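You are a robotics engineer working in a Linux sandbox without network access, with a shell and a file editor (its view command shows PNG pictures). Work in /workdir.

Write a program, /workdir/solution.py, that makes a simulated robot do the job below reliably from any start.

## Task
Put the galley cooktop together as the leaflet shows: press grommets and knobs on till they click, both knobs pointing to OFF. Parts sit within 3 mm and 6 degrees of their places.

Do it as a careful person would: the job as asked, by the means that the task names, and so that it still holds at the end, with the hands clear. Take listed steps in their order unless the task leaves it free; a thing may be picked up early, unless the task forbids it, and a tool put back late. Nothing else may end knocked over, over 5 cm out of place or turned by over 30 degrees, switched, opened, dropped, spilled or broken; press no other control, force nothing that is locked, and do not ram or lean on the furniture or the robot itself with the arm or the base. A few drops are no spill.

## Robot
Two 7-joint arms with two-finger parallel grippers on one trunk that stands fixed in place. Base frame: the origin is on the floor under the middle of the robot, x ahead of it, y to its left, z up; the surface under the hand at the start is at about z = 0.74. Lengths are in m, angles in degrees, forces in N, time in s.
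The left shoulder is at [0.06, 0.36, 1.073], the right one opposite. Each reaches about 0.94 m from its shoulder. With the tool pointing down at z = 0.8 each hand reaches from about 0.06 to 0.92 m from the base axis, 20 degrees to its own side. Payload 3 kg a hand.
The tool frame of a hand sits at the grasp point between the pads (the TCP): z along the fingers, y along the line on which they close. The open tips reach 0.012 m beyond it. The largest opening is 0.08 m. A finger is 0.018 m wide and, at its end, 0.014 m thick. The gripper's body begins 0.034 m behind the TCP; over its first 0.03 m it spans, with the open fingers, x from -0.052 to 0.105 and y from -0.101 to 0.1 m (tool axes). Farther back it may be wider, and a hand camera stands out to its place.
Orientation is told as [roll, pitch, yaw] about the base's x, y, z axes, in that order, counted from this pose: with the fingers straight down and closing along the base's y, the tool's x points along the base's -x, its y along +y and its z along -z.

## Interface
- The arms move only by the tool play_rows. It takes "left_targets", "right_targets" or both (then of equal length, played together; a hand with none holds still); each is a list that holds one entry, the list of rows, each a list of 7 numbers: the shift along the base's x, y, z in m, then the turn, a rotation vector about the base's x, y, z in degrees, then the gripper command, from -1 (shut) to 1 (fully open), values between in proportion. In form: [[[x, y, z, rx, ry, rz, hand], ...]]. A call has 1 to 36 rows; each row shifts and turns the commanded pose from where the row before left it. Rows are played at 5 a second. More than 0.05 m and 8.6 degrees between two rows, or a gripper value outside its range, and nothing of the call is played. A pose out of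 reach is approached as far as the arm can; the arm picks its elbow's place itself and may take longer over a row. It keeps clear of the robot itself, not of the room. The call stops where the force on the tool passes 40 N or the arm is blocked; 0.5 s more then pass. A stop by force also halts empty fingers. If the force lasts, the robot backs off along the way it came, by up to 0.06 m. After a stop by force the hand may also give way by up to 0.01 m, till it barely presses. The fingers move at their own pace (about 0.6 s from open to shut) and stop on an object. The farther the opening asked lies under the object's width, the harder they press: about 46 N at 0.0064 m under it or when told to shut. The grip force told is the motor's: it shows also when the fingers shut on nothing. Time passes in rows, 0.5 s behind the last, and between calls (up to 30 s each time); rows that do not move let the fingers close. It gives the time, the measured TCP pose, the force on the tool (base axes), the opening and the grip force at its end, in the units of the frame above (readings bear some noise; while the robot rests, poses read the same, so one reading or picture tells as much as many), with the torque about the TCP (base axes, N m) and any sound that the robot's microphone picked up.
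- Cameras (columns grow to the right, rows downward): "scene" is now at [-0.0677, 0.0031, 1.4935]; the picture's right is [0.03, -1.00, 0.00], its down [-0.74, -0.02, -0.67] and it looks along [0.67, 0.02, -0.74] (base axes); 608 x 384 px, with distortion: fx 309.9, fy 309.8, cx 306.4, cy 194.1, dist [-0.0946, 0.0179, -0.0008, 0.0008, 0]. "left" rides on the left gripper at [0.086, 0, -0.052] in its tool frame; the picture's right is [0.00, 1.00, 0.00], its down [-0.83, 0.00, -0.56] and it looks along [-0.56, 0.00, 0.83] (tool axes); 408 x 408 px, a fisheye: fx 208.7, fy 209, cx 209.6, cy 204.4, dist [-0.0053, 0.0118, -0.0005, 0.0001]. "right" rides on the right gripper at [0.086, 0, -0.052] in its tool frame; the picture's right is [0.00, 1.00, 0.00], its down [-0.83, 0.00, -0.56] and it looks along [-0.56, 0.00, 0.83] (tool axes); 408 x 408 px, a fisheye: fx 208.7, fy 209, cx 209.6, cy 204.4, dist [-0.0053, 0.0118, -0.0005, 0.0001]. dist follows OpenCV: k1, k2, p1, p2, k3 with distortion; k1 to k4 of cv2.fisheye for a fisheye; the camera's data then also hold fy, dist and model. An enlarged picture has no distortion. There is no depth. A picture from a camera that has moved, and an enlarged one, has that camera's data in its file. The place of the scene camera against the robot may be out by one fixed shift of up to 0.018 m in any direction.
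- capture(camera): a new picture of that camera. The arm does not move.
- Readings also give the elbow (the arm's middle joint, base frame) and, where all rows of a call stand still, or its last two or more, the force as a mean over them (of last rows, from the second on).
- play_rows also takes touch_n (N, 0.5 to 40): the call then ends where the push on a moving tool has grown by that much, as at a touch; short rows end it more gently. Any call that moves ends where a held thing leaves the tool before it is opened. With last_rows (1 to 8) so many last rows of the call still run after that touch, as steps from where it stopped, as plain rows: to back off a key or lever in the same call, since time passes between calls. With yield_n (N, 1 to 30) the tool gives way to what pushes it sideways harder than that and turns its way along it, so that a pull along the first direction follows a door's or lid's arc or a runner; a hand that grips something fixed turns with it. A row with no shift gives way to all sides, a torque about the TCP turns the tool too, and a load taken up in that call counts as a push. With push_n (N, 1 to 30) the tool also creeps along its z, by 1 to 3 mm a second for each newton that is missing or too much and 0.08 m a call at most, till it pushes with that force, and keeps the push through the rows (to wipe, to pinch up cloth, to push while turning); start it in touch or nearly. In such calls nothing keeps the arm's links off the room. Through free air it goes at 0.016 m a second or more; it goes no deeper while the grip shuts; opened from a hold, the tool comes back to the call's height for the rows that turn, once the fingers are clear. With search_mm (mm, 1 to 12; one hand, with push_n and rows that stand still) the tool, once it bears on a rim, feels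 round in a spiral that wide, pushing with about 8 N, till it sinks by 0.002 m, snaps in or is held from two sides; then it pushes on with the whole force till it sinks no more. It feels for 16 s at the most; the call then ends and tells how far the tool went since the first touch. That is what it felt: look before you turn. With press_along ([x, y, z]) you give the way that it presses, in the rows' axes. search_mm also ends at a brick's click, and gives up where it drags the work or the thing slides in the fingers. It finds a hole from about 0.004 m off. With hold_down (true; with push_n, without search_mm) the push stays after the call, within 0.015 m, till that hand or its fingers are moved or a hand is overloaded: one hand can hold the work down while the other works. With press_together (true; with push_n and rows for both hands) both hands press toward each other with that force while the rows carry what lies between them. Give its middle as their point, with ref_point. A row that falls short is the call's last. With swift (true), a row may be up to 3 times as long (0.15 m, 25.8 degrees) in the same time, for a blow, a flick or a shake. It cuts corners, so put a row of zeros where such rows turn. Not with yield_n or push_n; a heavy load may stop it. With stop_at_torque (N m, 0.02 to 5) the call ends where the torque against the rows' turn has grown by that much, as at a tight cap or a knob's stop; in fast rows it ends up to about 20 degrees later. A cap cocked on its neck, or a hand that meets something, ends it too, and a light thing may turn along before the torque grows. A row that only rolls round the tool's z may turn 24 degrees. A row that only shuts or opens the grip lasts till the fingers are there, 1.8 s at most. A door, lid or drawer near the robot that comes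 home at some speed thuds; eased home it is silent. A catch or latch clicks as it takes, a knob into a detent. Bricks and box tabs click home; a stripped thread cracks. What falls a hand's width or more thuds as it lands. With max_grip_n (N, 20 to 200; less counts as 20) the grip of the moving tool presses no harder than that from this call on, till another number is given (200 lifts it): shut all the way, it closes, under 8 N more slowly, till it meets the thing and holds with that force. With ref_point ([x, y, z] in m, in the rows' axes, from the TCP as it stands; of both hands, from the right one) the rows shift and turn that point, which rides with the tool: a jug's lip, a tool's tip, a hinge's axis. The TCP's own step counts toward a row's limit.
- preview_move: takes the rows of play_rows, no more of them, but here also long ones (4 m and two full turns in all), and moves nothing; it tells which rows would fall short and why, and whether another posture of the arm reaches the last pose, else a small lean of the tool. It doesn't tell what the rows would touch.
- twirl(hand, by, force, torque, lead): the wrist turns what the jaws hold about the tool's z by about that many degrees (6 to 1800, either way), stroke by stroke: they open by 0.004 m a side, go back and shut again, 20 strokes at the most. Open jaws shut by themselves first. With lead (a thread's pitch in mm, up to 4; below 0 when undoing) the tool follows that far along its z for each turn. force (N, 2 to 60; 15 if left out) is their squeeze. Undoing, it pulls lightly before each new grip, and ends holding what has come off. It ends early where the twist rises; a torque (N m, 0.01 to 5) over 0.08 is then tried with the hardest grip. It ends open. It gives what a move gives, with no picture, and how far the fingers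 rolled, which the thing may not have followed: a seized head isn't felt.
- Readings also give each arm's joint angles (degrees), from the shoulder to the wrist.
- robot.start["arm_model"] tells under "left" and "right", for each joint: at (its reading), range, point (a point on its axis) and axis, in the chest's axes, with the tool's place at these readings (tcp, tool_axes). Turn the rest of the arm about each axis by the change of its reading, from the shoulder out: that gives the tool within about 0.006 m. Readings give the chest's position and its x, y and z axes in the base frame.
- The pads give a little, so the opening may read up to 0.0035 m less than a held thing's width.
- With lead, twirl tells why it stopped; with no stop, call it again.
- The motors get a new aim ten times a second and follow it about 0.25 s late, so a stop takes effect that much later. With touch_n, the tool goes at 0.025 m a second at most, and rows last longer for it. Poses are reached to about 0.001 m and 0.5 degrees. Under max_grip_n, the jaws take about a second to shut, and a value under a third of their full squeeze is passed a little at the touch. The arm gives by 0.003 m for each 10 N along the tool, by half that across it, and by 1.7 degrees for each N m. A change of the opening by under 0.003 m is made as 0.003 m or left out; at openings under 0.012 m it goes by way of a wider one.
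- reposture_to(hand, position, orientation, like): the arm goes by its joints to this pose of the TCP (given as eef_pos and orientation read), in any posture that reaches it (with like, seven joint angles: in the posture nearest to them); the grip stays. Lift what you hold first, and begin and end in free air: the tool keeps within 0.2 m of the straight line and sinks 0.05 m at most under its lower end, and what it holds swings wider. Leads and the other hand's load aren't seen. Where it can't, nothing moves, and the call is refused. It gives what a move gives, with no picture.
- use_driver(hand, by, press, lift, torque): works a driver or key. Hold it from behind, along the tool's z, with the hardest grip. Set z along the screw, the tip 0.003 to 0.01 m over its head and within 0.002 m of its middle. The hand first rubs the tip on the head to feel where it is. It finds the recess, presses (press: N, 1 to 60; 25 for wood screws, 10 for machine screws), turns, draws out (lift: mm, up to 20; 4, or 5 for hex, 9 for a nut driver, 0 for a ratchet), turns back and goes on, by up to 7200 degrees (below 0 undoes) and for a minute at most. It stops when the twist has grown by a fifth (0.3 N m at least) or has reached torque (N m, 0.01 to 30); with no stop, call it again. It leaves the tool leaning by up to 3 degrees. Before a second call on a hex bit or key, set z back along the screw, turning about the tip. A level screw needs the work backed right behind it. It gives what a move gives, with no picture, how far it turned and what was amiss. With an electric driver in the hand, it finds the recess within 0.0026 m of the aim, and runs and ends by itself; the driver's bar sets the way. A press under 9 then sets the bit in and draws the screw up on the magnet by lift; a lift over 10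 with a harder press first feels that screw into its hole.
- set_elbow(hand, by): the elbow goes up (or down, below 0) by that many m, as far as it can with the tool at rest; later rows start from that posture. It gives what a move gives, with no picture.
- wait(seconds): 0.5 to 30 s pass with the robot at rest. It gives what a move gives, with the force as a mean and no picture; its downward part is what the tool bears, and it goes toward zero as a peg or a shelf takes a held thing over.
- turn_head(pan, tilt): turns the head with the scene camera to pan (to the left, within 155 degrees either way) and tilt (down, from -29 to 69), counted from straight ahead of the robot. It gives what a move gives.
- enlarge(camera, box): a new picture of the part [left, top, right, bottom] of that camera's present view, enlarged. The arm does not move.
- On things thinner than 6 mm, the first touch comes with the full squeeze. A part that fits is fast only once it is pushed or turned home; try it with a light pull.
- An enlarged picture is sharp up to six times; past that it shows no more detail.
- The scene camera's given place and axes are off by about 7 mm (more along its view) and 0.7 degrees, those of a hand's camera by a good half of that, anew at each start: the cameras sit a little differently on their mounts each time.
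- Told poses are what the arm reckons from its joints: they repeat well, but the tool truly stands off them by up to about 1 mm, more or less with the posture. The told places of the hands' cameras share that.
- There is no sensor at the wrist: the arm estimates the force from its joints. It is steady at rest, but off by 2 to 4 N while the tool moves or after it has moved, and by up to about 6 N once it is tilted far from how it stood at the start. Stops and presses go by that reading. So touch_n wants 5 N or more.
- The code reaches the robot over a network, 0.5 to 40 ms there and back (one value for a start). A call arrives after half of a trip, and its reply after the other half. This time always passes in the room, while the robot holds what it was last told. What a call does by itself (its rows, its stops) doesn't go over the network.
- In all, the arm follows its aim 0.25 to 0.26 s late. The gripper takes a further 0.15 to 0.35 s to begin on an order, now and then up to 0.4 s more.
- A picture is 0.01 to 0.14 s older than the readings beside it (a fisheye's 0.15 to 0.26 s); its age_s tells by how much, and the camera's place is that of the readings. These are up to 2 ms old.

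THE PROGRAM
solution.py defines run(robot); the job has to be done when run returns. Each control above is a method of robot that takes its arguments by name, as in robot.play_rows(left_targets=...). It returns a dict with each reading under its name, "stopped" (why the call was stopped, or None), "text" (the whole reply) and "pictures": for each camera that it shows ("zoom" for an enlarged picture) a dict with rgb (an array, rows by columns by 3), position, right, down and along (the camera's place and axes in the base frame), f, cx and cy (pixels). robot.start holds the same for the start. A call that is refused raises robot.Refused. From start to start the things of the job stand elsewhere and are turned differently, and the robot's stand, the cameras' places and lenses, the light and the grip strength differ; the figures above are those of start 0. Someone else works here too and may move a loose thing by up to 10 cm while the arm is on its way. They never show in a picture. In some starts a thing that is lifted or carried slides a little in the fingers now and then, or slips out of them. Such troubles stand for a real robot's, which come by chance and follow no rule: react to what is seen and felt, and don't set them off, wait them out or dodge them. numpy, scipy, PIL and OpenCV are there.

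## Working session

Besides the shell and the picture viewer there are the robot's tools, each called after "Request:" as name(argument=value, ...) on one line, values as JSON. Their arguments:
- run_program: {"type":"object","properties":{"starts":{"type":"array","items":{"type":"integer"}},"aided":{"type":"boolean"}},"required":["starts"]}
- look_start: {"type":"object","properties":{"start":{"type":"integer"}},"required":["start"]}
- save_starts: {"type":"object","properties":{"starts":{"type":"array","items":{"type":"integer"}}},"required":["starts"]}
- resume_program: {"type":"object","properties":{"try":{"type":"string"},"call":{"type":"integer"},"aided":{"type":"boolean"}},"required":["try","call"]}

Start 0 reads:
clock: 0.0
left_eef_pos: [0.3331, 0.0451, 1.1162]
left_orientation: [0.0, 0.0, 0.0]
left_contact_force: [0.0, 0.0, 0.0]
left_moment: [0.0, 0.0, 0.0]
left_gripper_width: 0.08
left_grasp_force: 0.1
left_joint angles: [40.5, -25.0, 7.6, 137.3, 3.5, 67.5, 46.1]
left_elbow: [0.0079, 0.39, 1.3942]
right_eef_pos: [0.5134, -0.2973, 1.0742]
right_orientation: [0.0, 0.0, -0.1]
right_contact_force: [0.0, 0.0, 0.0]
right_moment: [0.0, 0.0, 0.0]
right_gripper_width: 0.08
right_grasp_force: 0.0
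right_joint angles: [2.8, -15.5, 4.8, 135.1, 1.5, 60.3, 6.8]
right_elbow: [0.054, -0.3532, 1.399]
chest position: [-0.0, -0.0, 1.0731]
chest axes: [[1.0, -0.0002, 0.0], [0.0002, 1.0, 0.0], [0.0, 0.0, 1.0]]
head pan, tilt: [1.8, 48.0]
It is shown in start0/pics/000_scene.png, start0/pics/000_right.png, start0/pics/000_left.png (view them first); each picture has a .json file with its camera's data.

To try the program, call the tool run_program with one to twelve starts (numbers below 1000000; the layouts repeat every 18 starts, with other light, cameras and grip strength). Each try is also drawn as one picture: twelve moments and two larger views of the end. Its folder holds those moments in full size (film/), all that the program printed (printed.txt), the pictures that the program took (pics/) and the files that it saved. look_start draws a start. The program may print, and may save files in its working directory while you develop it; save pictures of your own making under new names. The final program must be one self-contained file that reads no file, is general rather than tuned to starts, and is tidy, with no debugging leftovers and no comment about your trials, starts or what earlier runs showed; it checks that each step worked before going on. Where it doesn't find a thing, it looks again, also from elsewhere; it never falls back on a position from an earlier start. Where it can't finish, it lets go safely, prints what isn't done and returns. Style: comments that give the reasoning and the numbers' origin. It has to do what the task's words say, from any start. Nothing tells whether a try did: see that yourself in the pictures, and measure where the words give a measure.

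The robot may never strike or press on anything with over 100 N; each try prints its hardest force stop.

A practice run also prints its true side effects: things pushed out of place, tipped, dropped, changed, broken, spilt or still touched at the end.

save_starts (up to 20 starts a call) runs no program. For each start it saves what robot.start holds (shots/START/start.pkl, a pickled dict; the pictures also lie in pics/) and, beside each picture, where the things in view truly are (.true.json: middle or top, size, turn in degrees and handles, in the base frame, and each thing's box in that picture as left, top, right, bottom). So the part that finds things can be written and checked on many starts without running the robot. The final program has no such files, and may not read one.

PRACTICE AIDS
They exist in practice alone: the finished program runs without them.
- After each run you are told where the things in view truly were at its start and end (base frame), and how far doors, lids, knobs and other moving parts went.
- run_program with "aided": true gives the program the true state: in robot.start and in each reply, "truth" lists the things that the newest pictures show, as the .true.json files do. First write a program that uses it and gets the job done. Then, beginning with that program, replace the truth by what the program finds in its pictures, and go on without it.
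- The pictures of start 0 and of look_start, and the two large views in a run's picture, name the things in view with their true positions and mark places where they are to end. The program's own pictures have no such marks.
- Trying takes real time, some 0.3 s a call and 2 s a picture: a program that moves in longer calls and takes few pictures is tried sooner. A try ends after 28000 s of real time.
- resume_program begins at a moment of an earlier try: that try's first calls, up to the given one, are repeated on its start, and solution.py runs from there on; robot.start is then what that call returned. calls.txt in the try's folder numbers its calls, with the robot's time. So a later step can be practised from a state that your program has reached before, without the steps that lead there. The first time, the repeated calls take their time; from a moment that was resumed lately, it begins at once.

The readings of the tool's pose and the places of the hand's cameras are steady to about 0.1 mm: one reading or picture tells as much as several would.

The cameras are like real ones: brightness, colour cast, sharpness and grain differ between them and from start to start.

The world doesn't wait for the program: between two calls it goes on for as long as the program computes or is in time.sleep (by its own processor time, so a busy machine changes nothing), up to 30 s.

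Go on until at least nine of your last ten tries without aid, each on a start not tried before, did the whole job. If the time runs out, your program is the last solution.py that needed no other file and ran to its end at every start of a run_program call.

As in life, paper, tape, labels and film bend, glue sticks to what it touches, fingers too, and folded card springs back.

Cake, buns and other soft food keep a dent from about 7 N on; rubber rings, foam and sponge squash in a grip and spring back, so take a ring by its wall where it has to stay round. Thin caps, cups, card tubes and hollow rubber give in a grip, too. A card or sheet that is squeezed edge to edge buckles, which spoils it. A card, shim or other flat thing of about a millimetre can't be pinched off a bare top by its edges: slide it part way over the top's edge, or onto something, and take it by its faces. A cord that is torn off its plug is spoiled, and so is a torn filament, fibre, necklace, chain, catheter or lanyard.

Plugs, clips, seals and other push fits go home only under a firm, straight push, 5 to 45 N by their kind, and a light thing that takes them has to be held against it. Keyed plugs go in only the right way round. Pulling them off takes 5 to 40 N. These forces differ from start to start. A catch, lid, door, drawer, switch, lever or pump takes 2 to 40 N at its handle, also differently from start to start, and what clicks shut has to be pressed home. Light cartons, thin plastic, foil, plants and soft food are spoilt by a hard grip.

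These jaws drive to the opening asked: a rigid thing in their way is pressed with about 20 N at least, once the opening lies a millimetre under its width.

```bash
cd /workdir; ls -laR . | head -50; cat start0/pics/*.json; nproc; free -g; python3 -c "import cv2, scipy, numpy; print(cv2.__version__, scipy.__version__, numpy.__version__)"; pip list 2>/dev/null
```

```text
.:
total 16
drwxr-xr-x  4 agent agent 4096 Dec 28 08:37 .
drwxr-xr-x 22 root  root  4096 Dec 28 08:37 ..
drwxr-xr-x  2 agent agent 4096 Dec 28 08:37 pics
drwxr-xr-x  3 agent agent 4096 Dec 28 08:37 start0

./pics:
total 8
drwxr-xr-x 2 agent agent 4096 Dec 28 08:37 .
drwxr-xr-x 4 agent agent 4096 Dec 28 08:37 ..

./start0:
total 12
drwxr-xr-x 3 agent agent 4096 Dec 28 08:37 .
drwxr-xr-x 4 agent agent 4096 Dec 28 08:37 ..
drwxr-xr-x 2 agent agent 4096 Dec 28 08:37 pics

./start0/pics:
total 880
drwxr-xr-x 2 agent agent   4096 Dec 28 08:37 .
drwxr-xr-x 3 agent agent   4096 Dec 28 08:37 ..
-rw-r--r-- 1 agent agent    273 Jan  1  1970 000_left.json
-rw-r--r-- 1 agent agent 276403 Jan  1  1970 000_left.png
-rw-r--r-- 1 agent agent    275 Jan  1  1970 000_right.json
-rw-r--r-- 1 agent agent 264439 Jan  1  1970 000_right.png
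-rw-r--r-- 1 agent agent    277 Jan  1  1970 000_scene.json
-rw-r--r-- 1 agent agent 333967 Jan  1  1970 000_scene.png
{"position": [0.2458, 0.0441, 1.1688], "right": [0.0001, 1.0, -0.0004], "down": [0.8274, 0.0002, 0.5617], "along": [0.5617, -0.0004, -0.8274], "f": 208.7, "cx": 209.6, "cy": 204.4, "fy": 209.0, "dist": [-0.0053, 0.0118, -0.0005, 0.0001], "model": "fisheye", "age_s": 0.189}{"position": [0.4282, -0.2971, 1.1258], "right": [0.0011, 1.0, -0.0002], "down": [0.8271, -0.0008, 0.5621], "along": [0.5621, -0.0007, -0.8271], "f": 208.7, "cx": 209.6, "cy": 204.4, "fy": 209.0, "dist": [-0.0053, 0.0118, -0.0005, 0.0001], "model": "fisheye", "age_s": 0.226}{"position": [-0.0677, 0.0031, 1.4935], "right": [0.0314, -0.9995, 0.0], "down": [-0.7424, -0.0233, -0.6695], "along": [0.6692, 0.021, -0.7428], "f": 309.9, "cx": 306.4, "cy": 194.1, "fy": 309.8, "dist": [-0.0946, 0.0179, -0.0008, 0.0008, 0], "model": "radial", "age_s": 0.024}2
               total        used        free      shared  buff/cache   available
Mem:               3           0           3           0           0           3
Swap:              0           0           0
4.12.0 1.16.1 2.3.5
```

View /workdir/start0/pics/000_scene.png

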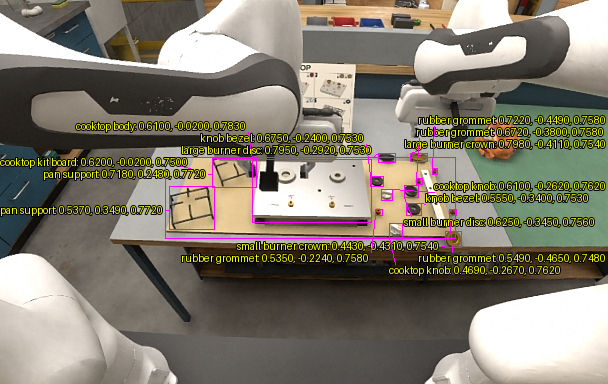

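View /workdir/start0/pics/000_right.png

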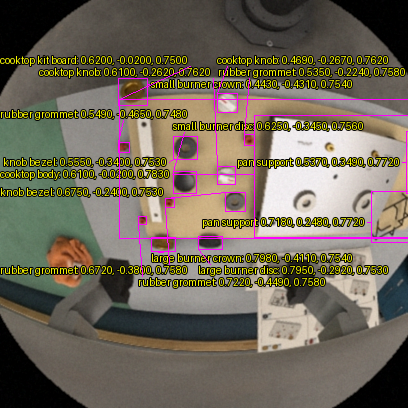

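View /workdir/start0/pics/000_left.png

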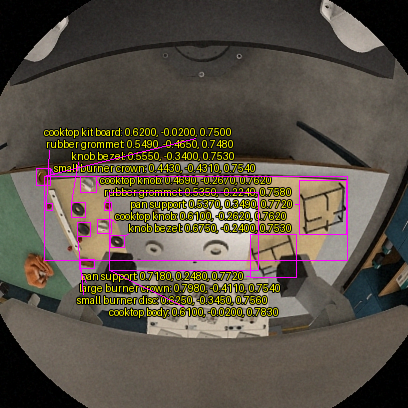

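Request:
save_starts(starts=[0,1,2,3,4,5,6,7,8,9,10,11,12,13,14,15,16,17])

```text
shots/0: start.pkl, pics/000_scene.true.json, pics/000_right.true.json, pics/000_left.true.json
shots/1: start.pkl, pics/000_scene.true.json, pics/000_right.true.json, pics/000_left.true.json
shots/2: start.pkl, pics/000_scene.true.json, pics/000_right.true.json, pics/000_left.true.json
shots/3: start.pkl, pics/000_scene.true.json, pics/000_right.true.json, pics/000_left.true.json
shots/4: start.pkl, pics/000_scene.true.json, pics/000_right.true.json, pics/000_left.true.json
shots/5: start.pkl, pics/000_scene.true.json, pics/000_right.true.json, pics/000_left.true.json
shots/6: start.pkl, pics/000_scene.true.json, pics/000_right.true.json, pics/000_left.true.json
shots/7: start.pkl, pics/000_scene.true.json, pics/000_right.true.json, pics/000_left.true.json
shots/8: start.pkl, pics/000_scene.true.json, pics/000_right.true.json, pics/000_left.true.json
shots/9: start.pkl, pics/000_scene.true.json, pics/000_right.true.json, pics/000_left.true.json
shots/10: start.pkl, pics/000_scene.true.json, pics/000_right.true.json, pics/000_left.true.json
shots/11: start.pkl, pics/000_scene.true.json, pics/000_right.true.json, pics/000_left.true.json
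shots/12: start.pkl, pics/000_scene.true.json, pics/000_right.true.json, pics/000_left.true.json
shots/13: start.pkl, pics/000_scene.true.json, pics/000_right.true.json, pics/000_left.true.json
shots/14: start.pkl, pics/000_scene.true.json, pics/000_right.true.json, pics/000_left.true.json
shots/15: start.pkl, pics/000_scene.true.json, pics/000_right.true.json, pics/000_left.true.json
shots/16: start.pkl, pics/000_scene.true.json, pics/000_right.true.json, pics/000_left.true.json
shots/17: start.pkl, pics/000_scene.true.json, pics/000_right.true.json, pics/000_left.true.json
```

Request:
look_start(start=1)

```text
clock: 0.0
left_eef_pos: [0.567, 0.3312, 1.0264]
left_orientation: [0.0, -0.1, 0.0]
left_contact_force: [0.0, 0.0, 0.0]
left_moment: [0.0, 0.0, 0.0]
left_gripper_width: 0.0799
left_grasp_force: 0.0
left_joint angles: [1.3, -3.8, 1.9, 130.1, 0.2, 53.7, 3.2]
left_elbow: [0.121, 0.3561, 1.3942]
right_eef_pos: [0.6107, -0.1581, 1.0105]
right_orientation: [0.0, 0.0, 0.0]
right_contact_force: [0.0, 0.0, 0.0]
right_moment: [0.0, 0.0, 0.0]
right_gripper_width: 0.0799
right_grasp_force: 0.1
right_joint angles: [14.8, 10.1, 5.6, 114.8, -1.2, 55.1, 21.0]
right_elbow: [0.1902, -0.317, 1.37]
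chest position: [0.0001, 0.0, 1.073]
chest axes: [[1.0, 0.0, 0.0], [0.0, 1.0, 0.0], [0.0, 0.0, 1.0]]
head pan, tilt: [16.0, 56.0]
pictures: runs/002_start1/pics/000_scene.png, runs/002_start1/pics/000_right.png, runs/002_start1/pics/000_left.png
```

View /workdir/runs/002_start1/pics/000_scene.png

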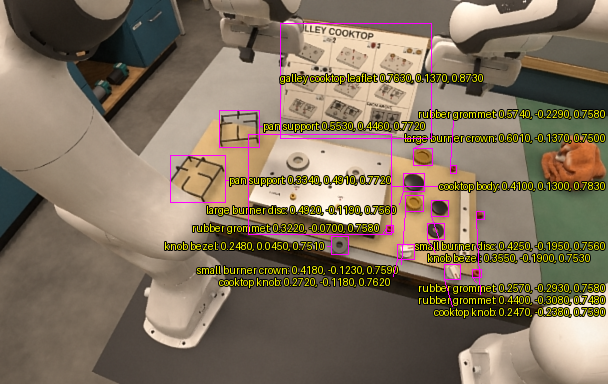

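```bash
cd /workdir; cat shots/0/pics/000_scene.true.json; echo; python3 -c "
import pickle
s=pickle.load(open('shots/0/start.pkl','rb'))
for k,v in s.items():
    if k=='pictures':
        for c,p in v.items(): print(c,{a:(b.shape if a=='rgb' else b) for a,b in p.items()})
    else: print(k,repr(v))
"
```

```text
{"time_s": 0.0, "things": [{"name": "pan support", "centre": [0.537, 0.349, 0.772], "size": [0.122, 0.122, 0.047], "yaw": -70.0, "tilt": 0, "foot_top_z": [0.749, 0.796], "box": [169, 186, 214, 229]}, {"name": "pan support", "centre": [0.718, 0.248, 0.772], "size": [0.122, 0.122, 0.047], "yaw": 27.0, "tilt": 0, "foot_top_z": [0.749, 0.796], "box": [212, 158, 256, 187]}, {"name": "large burner crown", "centre": [0.798, -0.411, 0.754], "size": [0.058, 0.058, 0.021], "yaw": 103.0, "tilt": 25, "foot_top_z": [0.73, 0.779], "box": [410, 153, 427, 161]}, {"name": "large burner disc", "centre": [0.795, -0.292, 0.753], "size": [0.058, 0.058, 0.015], "yaw": -147.0, "tilt": 23, "foot_top_z": [0.731, 0.775], "box": [378, 153, 395, 162]}, {"name": "small burner crown", "centre": [0.443, -0.431, 0.754], "size": [0.044, 0.044, 0.021], "yaw": 89.0, "tilt": 34, "foot_top_z": [0.732, 0.775], "box": [445, 231, 461, 247]}, {"name": "small burner disc", "centre": [0.625, -0.345, 0.756], "size": [0.044, 0.044, 0.015], "yaw": -90.0, "tilt": 0, "foot_top_z": [0.749, 0.764], "box": [404, 185, 418, 197]}, {"name": "knob bezel", "centre": [0.675, -0.24, 0.753], "size": [0.044, 0.044, 0.008], "yaw": -26.0, "tilt": 0, "foot_top_z": [0.749, 0.757], "box": [370, 176, 383, 186]}, {"name": "knob bezel", "centre": [0.555, -0.34, 0.753], "size": [0.044, 0.044, 0.008], "yaw": -90.0, "tilt": 0, "foot_top_z": [0.749, 0.757], "box": [406, 203, 421, 215]}, {"name": "rubber grommet", "centre": [0.549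, -0.465, 0.748], "size": [0.017, 0.017, 0.018], "yaw": -172.0, "tilt": 90, "foot_top_z": [0.736, 0.76], "box": [449, 209, 456, 215]}, {"name": "rubber grommet", "centre": [0.535, -0.224, 0.758], "size": [0.017, 0.017, 0.018], "yaw": -152.0, "tilt": 0, "foot_top_z": [0.749, 0.767], "box": [375, 209, 382, 215]}, {"name": "rubber grommet", "centre": [0.672, -0.38, 0.758], "size": [0.017, 0.017, 0.018], "yaw": 161.0, "tilt": 0, "foot_top_z": [0.749, 0.767], "box": [416, 178, 422, 184]}, {"name": "rubber grommet", "centre": [0.722, -0.449, 0.758], "size": [0.017, 0.017, 0.018], "yaw": 83.0, "tilt": 0, "foot_top_z": [0.749, 0.767], "box": [432, 168, 437, 174]}, {"name": "cooktop knob", "centre": [0.61, -0.262, 0.762], "size": [0.034, 0.034, 0.026], "yaw": -15.0, "tilt": 0, "foot_top_z": [0.749, 0.775], "box": [381, 189, 392, 200]}, {"name": "cooktop knob", "centre": [0.469, -0.267, 0.762], "size": [0.034, 0.034, 0.026], "yaw": 141.0, "tilt": 0, "foot_top_z": [0.749, 0.775], "box": [389, 223, 402, 237]}, {"name": "cooktop body", "centre": [0.61, -0.02, 0.783], "size": [0.34, 0.25, 0.068], "yaw": -90.0, "tilt": 0, "foot_top_z": [0.749, 0.817], "box": [252, 159, 371, 222]}, {"name": "cooktop kit board", "centre": [0.62, -0.02, 0.75], "size": [0.86, 0.33, 0.021], "yaw": -90.0, "tilt": 0, "foot_top_z": [0.74, 0.761], "box": [165, 157, 455, 238]}]}
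stopped None
text 'clock: 0.0\nleft_eef_pos: [0.3331, 0.0451, 1.1162]\nleft_orientation: [0.0, 0.0, 0.0]\nleft_contact_force: [0.0, 0.0, 0.0]\nleft_moment: [0.0, 0.0, 0.0]\nleft_gripper_width: 0.08\nleft_grasp_force: 0.1\nleft_joint angles: [40.5, -25.0, 7.6, 137.3, 3.5, 67.5, 46.1]\nleft_elbow: [0.0079, 0.39, 1.3942]\nright_eef_pos: [0.5134, -0.2973, 1.0742]\nright_orientation: [0.0, 0.0, -0.1]\nright_contact_force: [0.0, 0.0, 0.0]\nright_moment: [0.0, 0.0, 0.0]\nright_gripper_width: 0.08\nright_grasp_force: 0.0\nright_joint angles: [2.8, -15.5, 4.8, 135.1, 1.5, 60.3, 6.8]\nright_elbow: [0.054, -0.3532, 1.399]\nchest position: [-0.0, -0.0, 1.0731]\nchest axes: [[1.0, -0.0002, 0.0], [0.0002, 1.0, 0.0], [0.0, 0.0, 1.0]]\nhead pan, tilt: [1.8, 48.0]'
clock 0.0
left_eef_pos [0.3331, 0.0451, 1.1162]
left_orientation [0.0, 0.0, 0.0]
left_contact_force [0.0, 0.0, 0.0]
left_moment [0.0, 0.0, 0.0]
left_gripper_width 0.08
left_grasp_force 0.1
left_joint angles [40.5, -25.0, 7.6, 137.3, 3.5, 67.5, 46.1]
left_elbow [0.0079, 0.39, 1.3942]
right_eef_pos [0.5134, -0.2973, 1.0742]
right_orientation [0.0, 0.0, -0.1]
right_contact_force [0.0, 0.0, 0.0]
right_moment [0.0, 0.0, 0.0]
right_gripper_width 0.08
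right_grasp_force 0.0
right_joint angles [2.8, -15.5, 4.8, 135.1, 1.5, 60.3, 6.8]
right_elbow [0.054, -0.3532, 1.399]
chest position [-0.0, -0.0, 1.0731]
chest axes [[1.0, -0.0002, 0.0], [0.0002, 1.0, 0.0], [0.0, 0.0, 1.0]]
head pan, tilt [1.8, 48.0]
scene {'position': array([-0.0677,  0.0031,  1.4935]), 'right': array([ 0.0314, -0.9995,  0.    ]), 'down': array([-0.7424, -0.0233, -0.6695]), 'along': array([ 0.6692,  0.021 , -0.7428]), 'f': 309.9, 'cx': 306.4, 'cy': 194.1, 'fy': 309.8, 'dist': array([-0.0946,  0.0179, -0.0008,  0.0008,  0.    ]), 'model': 'radial', 'age_s': 0.024, 'rgb': (384, 608, 3)}
right {'position': array([ 0.4282, -0.2971,  1.1258]), 'right': array([ 1.1e-03,  1.0e+00, -2.0e-04]), 'down': array([ 8.271e-01, -8.000e-04,  5.621e-01]), 'along': array([ 5.621e-01, -7.000e-04, -8.271e-01]), 'f': 208.7, 'cx': 209.6, 'cy': 204.4, 'fy': 209.0, 'dist': array([-0.0053,  0.0118, -0.0005,  0.0001]), 'model': 'fisheye', 'age_s': 0.226, 'rgb': (408, 408, 3)}
left {'position': array([0.2458, 0.0441, 1.1688]), 'right': array([ 1.e-04,  1.e+00, -4.e-04]), 'down': array([8.274e-01, 2.000e-04, 5.617e-01]), 'along': array([ 5.617e-01, -4.000e-04, -8.274e-01]), 'f': 208.7, 'cx': 209.6, 'cy': 204.4, 'fy': 209.0, 'dist': array([-0.0053,  0.0118, -0.0005,  0.0001]), 'model': 'fisheye', 'age_s': 0.189, 'rgb': (408, 408, 3)}
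arm_model {'left': {'at': [40.49, -24.99, 7.65, 137.34, 3.48, 67.49, 46.11], 'range': [[-164.0, 164.0], [-99.0, 99.0], [-164.0, 164.0], [6.0, 174.0], [-164.0, 164.0], [-33.0, 179.0], [-209.0, 119.0]], 'point': [[0.06, 0.36, 0.0], [0.06, 0.36, 0.0], [-0.0415, 0.4467, 0.2864], [0.0077, 0.3902, 0.321], [0.272, 0.1084, 0.25], [0.272, 0.1084, 0.25], [0.333, 0.045, 0.143]], 'axis': [[0.0, 0.0, -1.0], [0.6493, 0.7605, 0.0], [0.3213, -0.2743, -0.9064], [0.7353, 0.6754, 0.0562], [-0.6406, 0.6656, 0.3829], [0.7205, 0.6934, 0.0001], [-0.0001, -0.0001, 1.0]], 'slides': [False, False, False, False, False, False, False], 'tcp': [0.333, 0.0451, 0.043], 'tool_axes': [[-1.0, -0.0002, -0.0001], [-0.0002, 1.0, 0.0001], [0.0001, 0.0001, -1.0]]}, 'right': {'at': [2.8, -15.54, 4.82, 135.15, 1.5, 60.31, 6.76], 'range': [[-164.0, 164.0], [-99.0, 99.0], [-164.0, 164.0], [6.0, 174.0], [-164.0, 164.0], [-33.0, 179.0], [-209.0, 119.0]], 'point': [[0.06, -0.36, 0.0], [0.06, -0.36, 0.0], [-0.0246, -0.3641, 0.3044], [0.0542, -0.3533, 0.3265], [0.4259, -0.3074, 0.2082], [0.4259, -0.3074, 0.2082], [0.5134, -0.2971, 0.1012]], 'axis': [[0.0, 0.0, 1.0], [-0.0489, 0.9988, 0.0], [-0.2676, -0.0131, 0.9634], [-0.1297, 0.9913, -0.0225], [0.8631, 0.1017, -0.4947], [-0.1168, 0.9932, 0.0002], [0.0006, 0.0003, -1.0]], 'slides': [False, False, False, False, False, False, False], 'tcp': [0.5134, -0.2971, 0.0012], 'tool_axes': [[-1.0, 0.0008, -0.0006], [0.0008, 1.0, 0.0003], [0.0006, 0.0003, -1.0]]}}
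```

```bash
cd /workdir; mkdir -p dev; cat > dev/truth.py <<'E'
import json,glob,pickle,sys
def truth(s):
    seen={}
    for f in sorted(glob.glob(f'/workdir/shots/{s}/pics/*.true.json')):
        for t in json.load(open(f))['things']:
            seen[(t['name'],tuple(t.get('centre',[])))]=t
    return sorted(seen.values(),key=lambda t:t['name'])
if __name__=='__main__':
    for s in range(18):
        print('---',s)
        st=pickle.load(open(f'/workdir/shots/{s}/start.pkl','rb'))
        print(st['left_eef_pos'],st['left_orientation'],st['right_eef_pos'],st['right_orientation'],st['text'].split('\n')[-1])
        for t in truth(s):
            if t['name'] in('cooktop body','cooktop kit board','galley cooktop leaflet','pan support') or t['tilt']>0 or s<0:
                print('  ',t['name'],t['centre'],t['size'],t['yaw'],t['tilt'],{k:v for k,v in t.items() if k not in('name','centre','size','yaw','tilt','box','foot_top_z')})
        print('   n',len(truth(s)), set(t['name'] for t in truth(s)) - {'pan support','large burner crown','large burner disc','small burner crown','small burner disc','knob bezel','rubber grommet','cooktop knob','cooktop body','cooktop kit board','galley cooktop leaflet'})
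E
python3 dev/truth.py
python3 -c "
import pickle,numpy as np,cv2
ims=[pickle.load(open(f'shots/{s}/start.pkl','rb'))['pictures']['scene']['rgb'] for s in range(18)]
for k in range(2):
  m=np.vstack([np.hstack(ims[9*k+3*i:9*k+3*i+3]) for i in range(3)])
  cv2.imwrite(f'dev/all{k}.png',m[...,::-1])
"
```

```text
--- 0
[0.3331, 0.0451, 1.1162] [0.0, 0.0, 0.0] [0.5134, -0.2973, 1.0742] [0.0, 0.0, -0.1] head pan, tilt: [1.8, 48.0]
   cooktop body [0.61, -0.02, 0.783] [0.34, 0.25, 0.068] -90.0 0 {}
   cooktop kit board [0.62, -0.02, 0.75] [0.86, 0.33, 0.021] -90.0 0 {}
   large burner crown [0.798, -0.411, 0.754] [0.058, 0.058, 0.021] 103.0 25 {}
   large burner disc [0.795, -0.292, 0.753] [0.058, 0.058, 0.015] -147.0 23 {}
   pan support [0.537, 0.349, 0.772] [0.122, 0.122, 0.047] -70.0 0 {}
   pan support [0.718, 0.248, 0.772] [0.122, 0.122, 0.047] 27.0 0 {}
   rubber grommet [0.549, -0.465, 0.748] [0.017, 0.017, 0.018] -172.0 90 {}
   small burner crown [0.443, -0.431, 0.754] [0.044, 0.044, 0.021] 89.0 34 {}
   n 16 set()
--- 1
[0.567, 0.3312, 1.0264] [0.0, -0.1, 0.0] [0.6107, -0.1581, 1.0105] [0.0, 0.0, 0.0] head pan, tilt: [16.0, 56.0]
   cooktop body [0.41, 0.13, 0.783] [0.34, 0.25, 0.068] -90.0 0 {}
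   cooktop knob [0.247, -0.238, 0.759] [0.034, 0.034, 0.026] 125.0 29 {}
   galley cooktop leaflet [0.763, 0.137, 0.873] [0.42, 0.193, 0.265] -88.0 0 {}
   knob bezel [0.248, 0.045, 0.751] [0.044, 0.044, 0.008] -91.0 19 {}
   pan support [0.334, 0.491, 0.772] [0.122, 0.122, 0.047] -94.0 0 {}
   pan support [0.553, 0.446, 0.772] [0.122, 0.122, 0.047] 112.0 0 {}
   rubber grommet [0.44, -0.308, 0.748] [0.017, 0.017, 0.018] 89.0 77 {}
   n 16 set()
--- 2
[0.6221, 0.2156, 1.0261] [0.0, 0.1, -0.1] [0.5745, -0.2637, 1.0902] [0.0, 0.0, 0.0] head pan, tilt: [11.7, 53.7]
   cooktop body [0.46, 0.13, 0.783] [0.34, 0.25, 0.068] -90.0 0 {}
   cooktop knob [0.293, 0.012, 0.758] [0.034, 0.034, 0.026] -174.0 21 {}
   cooktop knob [0.296, -0.125, 0.759] [0.034, 0.034, 0.026] -165.0 28 {}
   galley cooktop leaflet [0.811, 0.092, 0.873] [0.42, 0.193, 0.265] -83.0 0 {}
   pan support [0.398, 0.46, 0.772] [0.122, 0.122, 0.047] -21.0 0 {}
   pan support [0.588, 0.436, 0.772] [0.122, 0.122, 0.047] 118.0 0 {}
   n 16 set()
--- 3
[0.6623, 0.129, 1.1097] [0.0, 0.1, -0.1] [0.5886, -0.3384, 1.0911] [-0.1, -0.1, 0.0] head pan, tilt: [1.2, 53.9]
   cooktop body [0.46, 0.03, 0.783] [0.34, 0.25, 0.068] -90.0 0 {}
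   cooktop knob [0.296, 0.102, 0.759] [0.034, 0.034, 0.026] 111.0 25 {}
   galley cooktop leaflet [0.794, 0.011, 0.873] [0.42, 0.193, 0.265] -90.0 0 {}
   large burner disc [0.644, -0.379, 0.753] [0.058, 0.058, 0.015] -120.0 23 {}
   pan support [0.376, 0.409, 0.768] [0.122, 0.122, 0.047] 30.0 4 {}
   pan support [0.554, 0.402, 0.772] [0.122, 0.122, 0.047] 88.0 0 {}
   rubber grommet [0.409, -0.419, 0.748] [0.017, 0.017, 0.018] -28.0 90 {}
   rubber grommet [0.422, -0.334, 0.757] [0.017, 0.017, 0.018] 170.0 90 {}
   n 16 set()
--- 4
[0.57, 0.1272, 1.0582] [0.0, 0.0, -0.1] [0.4806, -0.3488, 1.0327] [0.0, 0.0, 0.0] head pan, tilt: [6.6, 54.2]
   cooktop body [0.46, 0.03, 0.783] [0.34, 0.25, 0.068] -90.0 0 {}
   cooktop kit board [0.47, 0.03, 0.75] [0.86, 0.33, 0.021] -90.0 0 {}
   cooktop knob [0.405, -0.411, 0.758] [0.034, 0.034, 0.026] -93.0 22 {}
   pan support [0.419, 0.394, 0.772] [0.122, 0.122, 0.047] -59.0 0 {}
   pan support [0.622, 0.369, 0.768] [0.122, 0.122, 0.047] 80.0 4 {}
   rubber grommet [0.306, -0.416, 0.748] [0.017, 0.017, 0.018] 177.0 90 {}
   n 16 set()
--- 5
[0.6533, 0.191, 1.0191] [0.0, 0.0, 0.0] [0.5319, -0.3136, 1.1117] [0.0, 0.0, 0.0] head pan, tilt: [6.4, 49.7]
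   cooktop body [0.61, 0.08, 0.783] [0.34, 0.25, 0.068] -90.0 0 {}
   cooktop kit board [0.62, 0.08, 0.75] [0.86, 0.33, 0.021] -90.0 0 {}
   cooktop knob [0.447, -0.334, 0.759] [0.034, 0.034, 0.026] -127.0 29 {}
   pan support [0.519, 0.386, 0.772] [0.122, 0.122, 0.047] 154.0 0 {}
   pan support [0.73, 0.351, 0.772] [0.122, 0.122, 0.047] 169.0 0 {}
   rubber grommet [0.654, -0.333, 0.758] [0.017, 0.017, 0.018] 56.0 7 {}
   rubber grommet [0.83, -0.167, 0.748] [0.017, 0.017, 0.018] 65.0 90 {}
   small burner crown [0.574, -0.362, 0.753] [0.044, 0.044, 0.021] -27.0 32 {}
   n 16 set()
--- 6
[0.4056, 0.0626, 1.0606] [0.0, -0.1, 0.0] [0.4703, -0.3013, 1.0918] [0.1, -0.1, -0.1] head pan, tilt: [8.1, 56.6]
   cooktop body [0.41, 0.03, 0.783] [0.34, 0.25, 0.068] -90.0 0 {}
   cooktop kit board [0.42, 0.03, 0.75] [0.86, 0.33, 0.021] -90.0 0 {}
   knob bezel [0.248, -0.035, 0.751] [0.044, 0.044, 0.008] -84.0 18 {}
   knob bezel [0.434, -0.405, 0.751] [0.044, 0.044, 0.008] -127.0 21 {}
   pan support [0.33, 0.389, 0.768] [0.122, 0.122, 0.047] -56.0 4 {}
   pan support [0.509, 0.368, 0.772] [0.122, 0.122, 0.047] 24.0 0 {}
   rubber grommet [0.339, -0.348, 0.758] [0.017, 0.017, 0.018] -45.0 7 {}
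   n 16 set()
--- 7
[0.5514, 0.1533, 1.0441] [0.0, 0.0, 0.0] [0.5378, -0.3154, 1.0301] [0.0, 0.0, 0.0] head pan, tilt: [4.2, 50.3]
   cooktop body [0.51, 0.08, 0.783] [0.34, 0.25, 0.068] -90.0 0 {}
   cooktop kit board [0.52, 0.08, 0.75] [0.86, 0.33, 0.021] -90.0 0 {}
   cooktop knob [0.496, -0.362, 0.758] [0.034, 0.034, 0.026] -37.0 21 {}
   knob bezel [0.417, -0.354, 0.752] [0.044, 0.044, 0.008] 66.0 21 {}
   large burner disc [0.698, -0.223, 0.752] [0.058, 0.058, 0.015] 160.0 19 {}
   pan support [0.479, 0.415, 0.772] [0.122, 0.122, 0.047] -43.0 0 {}
   pan support [0.679, 0.411, 0.768] [0.122, 0.122, 0.047] -31.0 4 {}
   n 16 set()
--- 8
[0.6356, 0.1056, 1.0996] [0.0, 0.0, 0.0] [0.529, -0.3535, 1.1034] [0.0, 0.1, 0.0] head pan, tilt: [-5.4, 54.7]
   cooktop body [0.46, -0.02, 0.783] [0.34, 0.25, 0.068] -90.0 0 {}
   cooktop knob [0.295, -0.02, 0.759] [0.034, 0.034, 0.026] -57.0 24 {}
   galley cooktop leaflet [0.817, 0.001, 0.873] [0.42, 0.193, 0.265] -91.0 0 {}
   pan support [0.379, 0.319, 0.772] [0.122, 0.122, 0.047] 177.0 0 {}
   pan support [0.599, 0.293, 0.772] [0.122, 0.122, 0.047] 119.0 0 {}
   rubber grommet [0.39, -0.385, 0.757] [0.017, 0.017, 0.018] -174.0 90 {}
   rubber grommet [0.457, -0.462, 0.749] [0.017, 0.017, 0.018] 85.0 180 {}
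   n 16 set()
--- 9
[0.5477, 0.1515, 1.0941] [0.0, 0.0, -0.1] [0.6227, -0.3119, 1.0148] [0.0, 0.0, 0.0] head pan, tilt: [12.7, 48.6]
   cooktop body [0.66, 0.13, 0.783] [0.34, 0.25, 0.068] -90.0 0 {}
   cooktop kit board [0.67, 0.13, 0.75] [0.86, 0.33, 0.021] -90.0 0 {}
   cooktop knob [0.494, -0.202, 0.758] [0.034, 0.034, 0.026] 25.0 23 {}
   pan support [0.573, 0.517, 0.768] [0.122, 0.122, 0.047] -131.0 4 {}
   pan support [0.765, 0.446, 0.772] [0.122, 0.122, 0.047] -128.0 0 {}
   rubber grommet [0.65, -0.284, 0.758] [0.017, 0.017, 0.018] -157.0 6 {}
   rubber grommet [0.553, -0.234, 0.757] [0.017, 0.017, 0.018] 10.0 90 {}
   n 16 set()
--- 10
[0.4882, 0.1911, 1.0188] [0.0, 0.0, 0.0] [0.597, -0.2427, 1.0718] [0.0, 0.0, -0.1] head pan, tilt: [6.9, 52.4]
   cooktop body [0.51, 0.13, 0.783] [0.34, 0.25, 0.068] -90.0 0 {}
   cooktop kit board [0.52, 0.13, 0.75] [0.86, 0.33, 0.021] -90.0 0 {}
   pan support [0.433, 0.384, 0.772] [0.122, 0.122, 0.047] 179.0 0 {}
   pan support [0.588, 0.47, 0.772] [0.122, 0.122, 0.047] -82.0 0 {}
   rubber grommet [0.494, -0.314, 0.748] [0.017, 0.017, 0.018] -178.0 90 {}
   rubber grommet [0.582, -0.317, 0.748] [0.017, 0.017, 0.018] 1.0 90 {}
   n 16 set()
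--- 11
[0.5592, 0.1219, 1.0158] [0.0, 0.1, 0.0] [0.4929, -0.4619, 1.0415] [0.0, 0.0, 0.0] head pan, tilt: [7.5, 55.9]
   cooktop body [0.41, 0.08, 0.783] [0.34, 0.25, 0.068] -90.0 0 {}
   cooktop knob [0.243, -0.204, 0.758] [0.034, 0.034, 0.026] -72.0 22 {}
   galley cooktop leaflet [0.743, 0.056, 0.873] [0.42, 0.193, 0.265] -89.0 0 {}
   knob bezel [0.425, -0.352, 0.752] [0.044, 0.044, 0.008] 142.0 23 {}
   pan support [0.309, 0.377, 0.772] [0.122, 0.122, 0.047] -66.0 0 {}
   pan support [0.569, 0.424, 0.772] [0.122, 0.122, 0.047] -47.0 0 {}
   rubber grommet [0.339, -0.371, 0.748] [0.017, 0.017, 0.018] -169.0 90 {}
   rubber grommet [0.234, -0.288, 0.748] [0.017, 0.017, 0.018] -97.0 90 {}
   n 16 set()
--- 12
[0.4064, 0.0577, 1.0581] [0.0, 0.0, 0.0] [0.4325, -0.3163, 1.069] [0.0, 0.0, -0.1] head pan, tilt: [-2.1, 45.3]
   cooktop body [0.66, 0.03, 0.783] [0.34, 0.25, 0.068] -90.0 0 {}
   cooktop kit board [0.67, 0.03, 0.75] [0.86, 0.33, 0.021] -90.0 0 {}
   cooktop knob [0.494, -0.15, 0.758] [0.034, 0.034, 0.026] 95.0 22 {}
   large burner disc [0.846, -0.342, 0.753] [0.058, 0.058, 0.015] 155.0 21 {}
   pan support [0.589, 0.359, 0.772] [0.122, 0.122, 0.047] -91.0 0 {}
   pan support [0.756, 0.327, 0.772] [0.122, 0.122, 0.047] 20.0 0 {}
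   rubber grommet [0.633, -0.41, 0.749] [0.017, 0.017, 0.018] 45.0 180 {}
   n 15 set()
--- 13
[0.6244, 0.0374, 1.0165] [0.0, 0.1, 0.1] [0.4698, -0.417, 1.0759] [0.0, 0.0, 0.1] head pan, tilt: [3.4, 49.6]
   cooktop body [0.56, 0.03, 0.783] [0.34, 0.25, 0.068] -90.0 0 {}
   cooktop kit board [0.57, 0.03, 0.75] [0.86, 0.33, 0.021] -90.0 0 {}
   cooktop knob [0.398, -0.265, 0.76] [0.034, 0.034, 0.026] 159.0 31 {}
   large burner crown [0.701, -0.41, 0.756] [0.058, 0.058, 0.021] 38.0 30 {}
   pan support [0.461, 0.378, 0.772] [0.122, 0.122, 0.047] -123.0 0 {}
   pan support [0.668, 0.301, 0.772] [0.122, 0.122, 0.047] 177.0 0 {}
   n 16 set()
--- 14
[0.5434, 0.2919, 1.0259] [0.0, 0.0, 0.1] [0.4887, -0.2011, 1.069] [0.0, 0.1, -0.1] head pan, tilt: [4.9, 52.0]
   cooktop body [0.51, 0.13, 0.783] [0.34, 0.25, 0.068] -90.0 0 {}
   cooktop kit board [0.52, 0.13, 0.75] [0.86, 0.33, 0.021] -90.0 0 {}
   cooktop knob [0.344, 0.084, 0.759] [0.034, 0.034, 0.026] -16.0 24 {}
   large burner disc [0.692, -0.215, 0.754] [0.058, 0.058, 0.015] -129.0 26 {}
   pan support [0.466, 0.409, 0.772] [0.122, 0.122, 0.047] -28.0 0 {}
   pan support [0.659, 0.505, 0.768] [0.122, 0.122, 0.047] -128.0 4 {}
   rubber grommet [0.385, -0.319, 0.748] [0.017, 0.017, 0.018] 171.0 90 {}
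   n 16 set()
--- 15
[0.6854, 0.11, 1.0517] [0.0, 0.0, 0.0] [0.5116, -0.3035, 1.07] [0.0, 0.1, 0.0] head pan, tilt: [-0.8, 48.8]
   cooktop body [0.56, 0.03, 0.783] [0.34, 0.25, 0.068] -90.0 0 {}
   galley cooktop leaflet [0.887, -0.021, 0.873] [0.42, 0.193, 0.265] -85.0 0 {}
   large burner disc [0.751, -0.293, 0.752] [0.058, 0.058, 0.015] -16.0 17 {}
   pan support [0.502, 0.372, 0.772] [0.122, 0.122, 0.047] -141.0 0 {}
   pan support [0.704, 0.343, 0.768] [0.122, 0.122, 0.047] 16.0 4 {}
   n 16 set()
--- 16
[0.5955, 0.1952, 1.0477] [0.0, 0.0, 0.0] [0.4805, -0.3182, 1.0555] [0.0, 0.0, 0.0] head pan, tilt: [1.8, 54.2]
   cooktop body [0.46, 0.03, 0.783] [0.34, 0.25, 0.068] -90.0 0 {}
   galley cooktop leaflet [0.799, 0.057, 0.873] [0.42, 0.193, 0.265] -86.0 0 {}
   pan support [0.381, 0.356, 0.772] [0.122, 0.122, 0.047] 74.0 0 {}
   pan support [0.577, 0.383, 0.772] [0.122, 0.122, 0.047] -31.0 0 {}
   rubber grommet [0.299, -0.048, 0.749] [0.017, 0.017, 0.018] -52.0 6 {}
   n 16 set()
--- 17
[0.5586, 0.2473, 1.0074] [0.0, 0.1, 0.0] [0.4666, -0.2413, 1.0741] [0.0, 0.0, 0.0] head pan, tilt: [6.0, 55.2]
   cooktop body [0.41, 0.08, 0.783] [0.34, 0.25, 0.068] -90.0 0 {}
   cooktop knob [0.244, 0.096, 0.758] [0.034, 0.034, 0.026] -88.0 22 {}
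   galley cooktop leaflet [0.763, 0.154, 0.873] [0.42, 0.193, 0.265] -82.0 0 {}
   knob bezel [0.356, -0.354, 0.752] [0.044, 0.044, 0.008] -3.0 21 {}
   knob bezel [0.25, -0.353, 0.75] [0.044, 0.044, 0.008] 25.0 17 {}
   large burner crown [0.598, -0.212, 0.754] [0.058, 0.058, 0.021] 158.0 27 {}
   pan support [0.344, 0.428, 0.772] [0.122, 0.122, 0.047] -177.0 0 {}
   pan support [0.535, 0.404, 0.772] [0.122, 0.122, 0.047] 122.0 0 {}
   rubber grommet [0.449, -0.369, 0.748] [0.017, 0.017, 0.018] 155.0 90 {}
   n 16 set()
```

View /workdir/dev/all0.png

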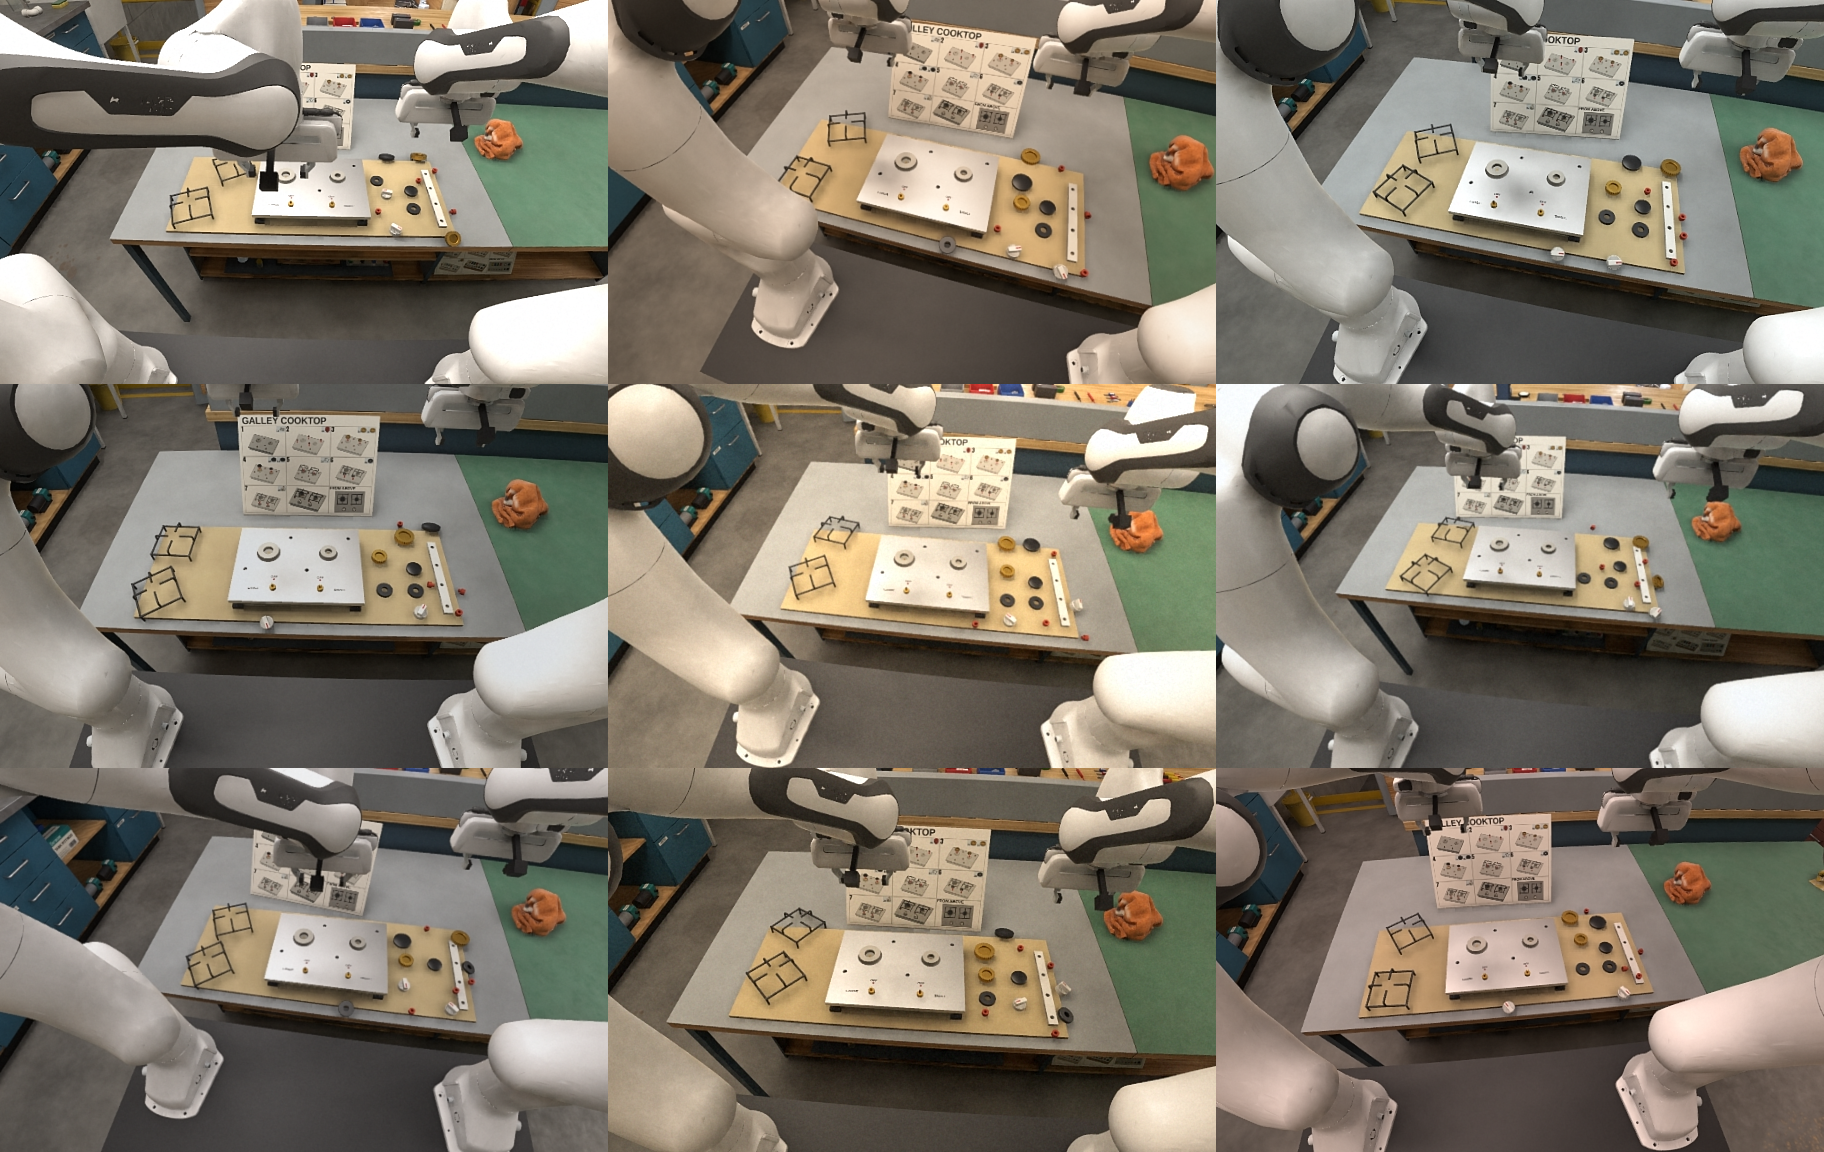

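View /workdir/dev/all1.png

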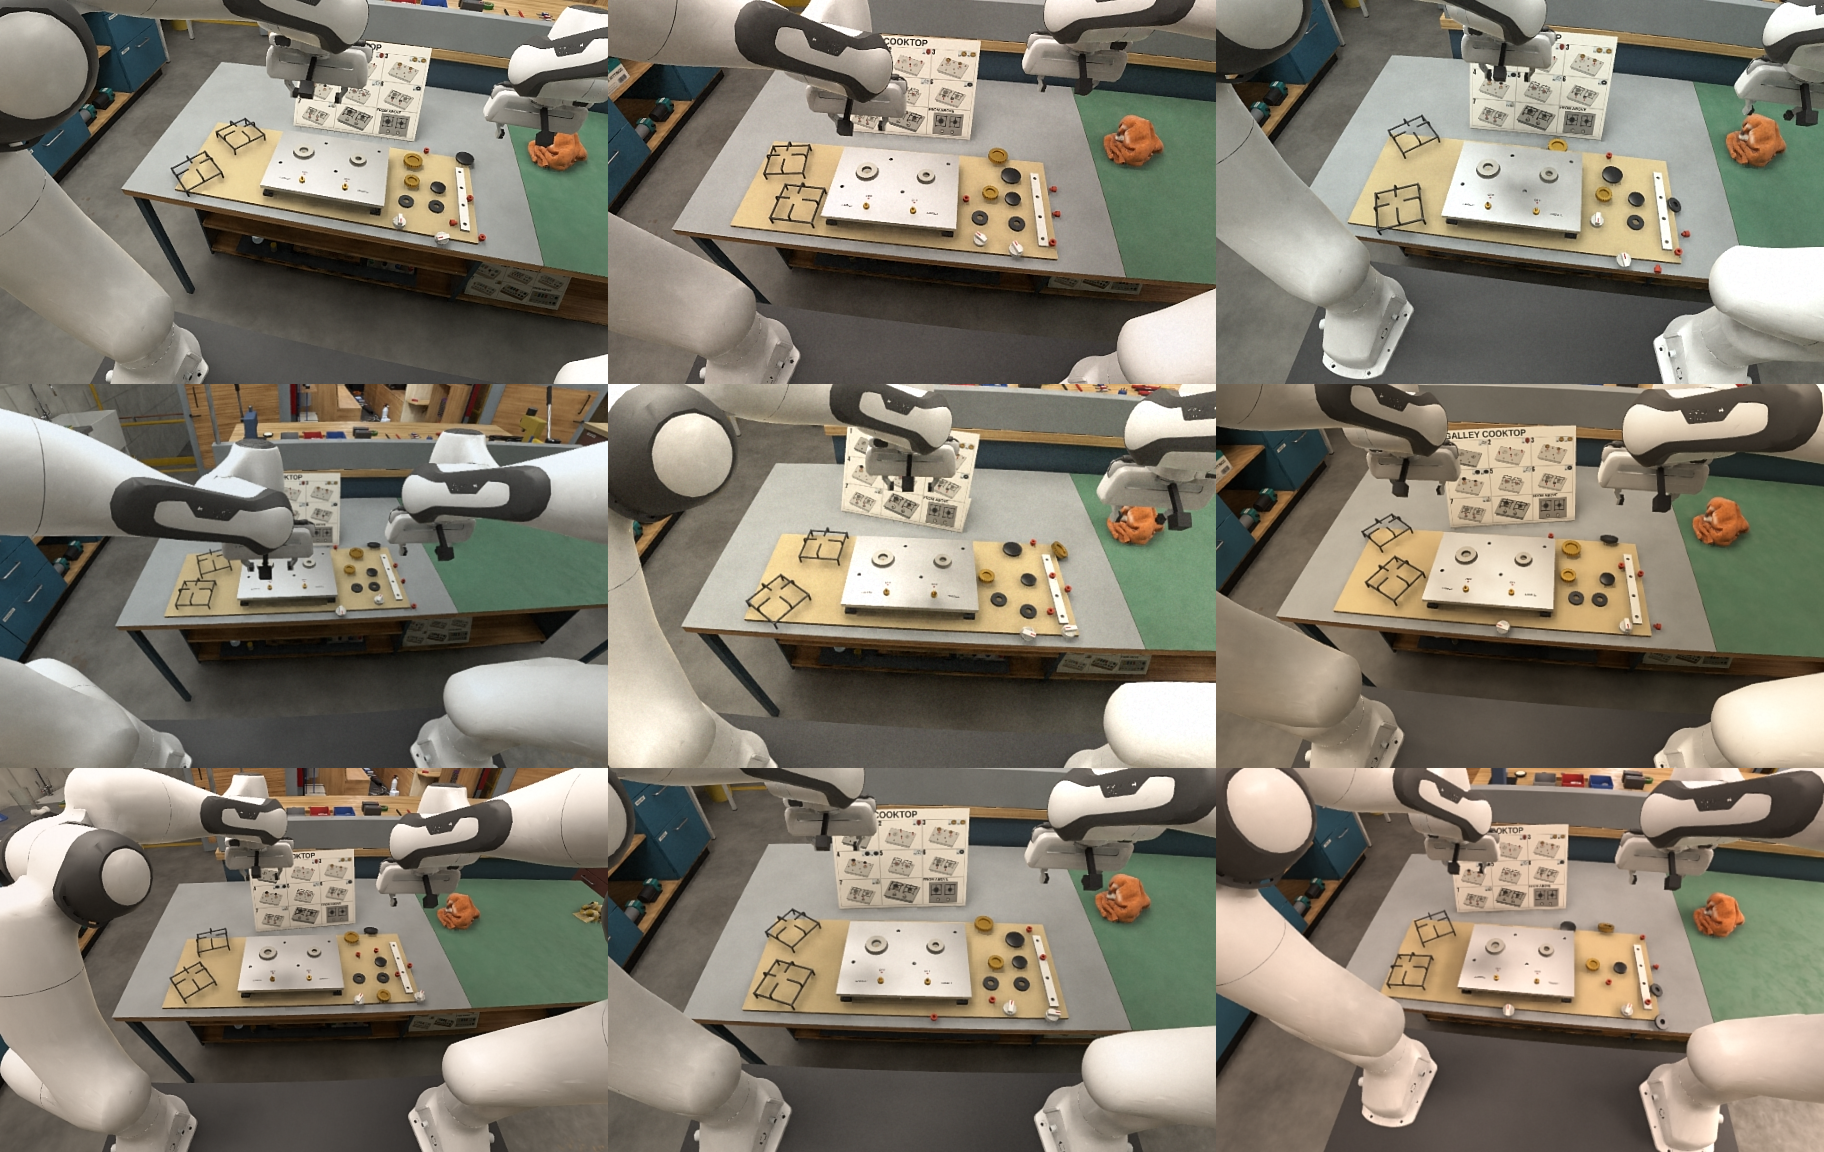

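```bash
cd /workdir; cat > solution.py <<'E'
import numpy as np, cv2
def run(robot):
    def z(cam,box,name):
        r=robot.enlarge(camera=cam,box=box)
        p=r['pictures']['zoom']
        print(name,{k:(v.shape if k=='rgb' else v) for k,v in p.items()}, r['text'])
        cv2.imwrite(name+'.png',p['rgb'][...,::-1])
    z('scene',[230,25,390,140],'leaf')
    for i in range(3):
        for j in range(3):
            z('scene',[236+j*47,38+i*30,236+j*47+54,38+i*30+38],f'leaf{i}{j}')
    z('scene',[220,135,375,235],'body')
    z('scene',[365,130,480,250],'parts')
    z('scene',[125,130,225,245],'sup')
E
```

```text
(no output)
```

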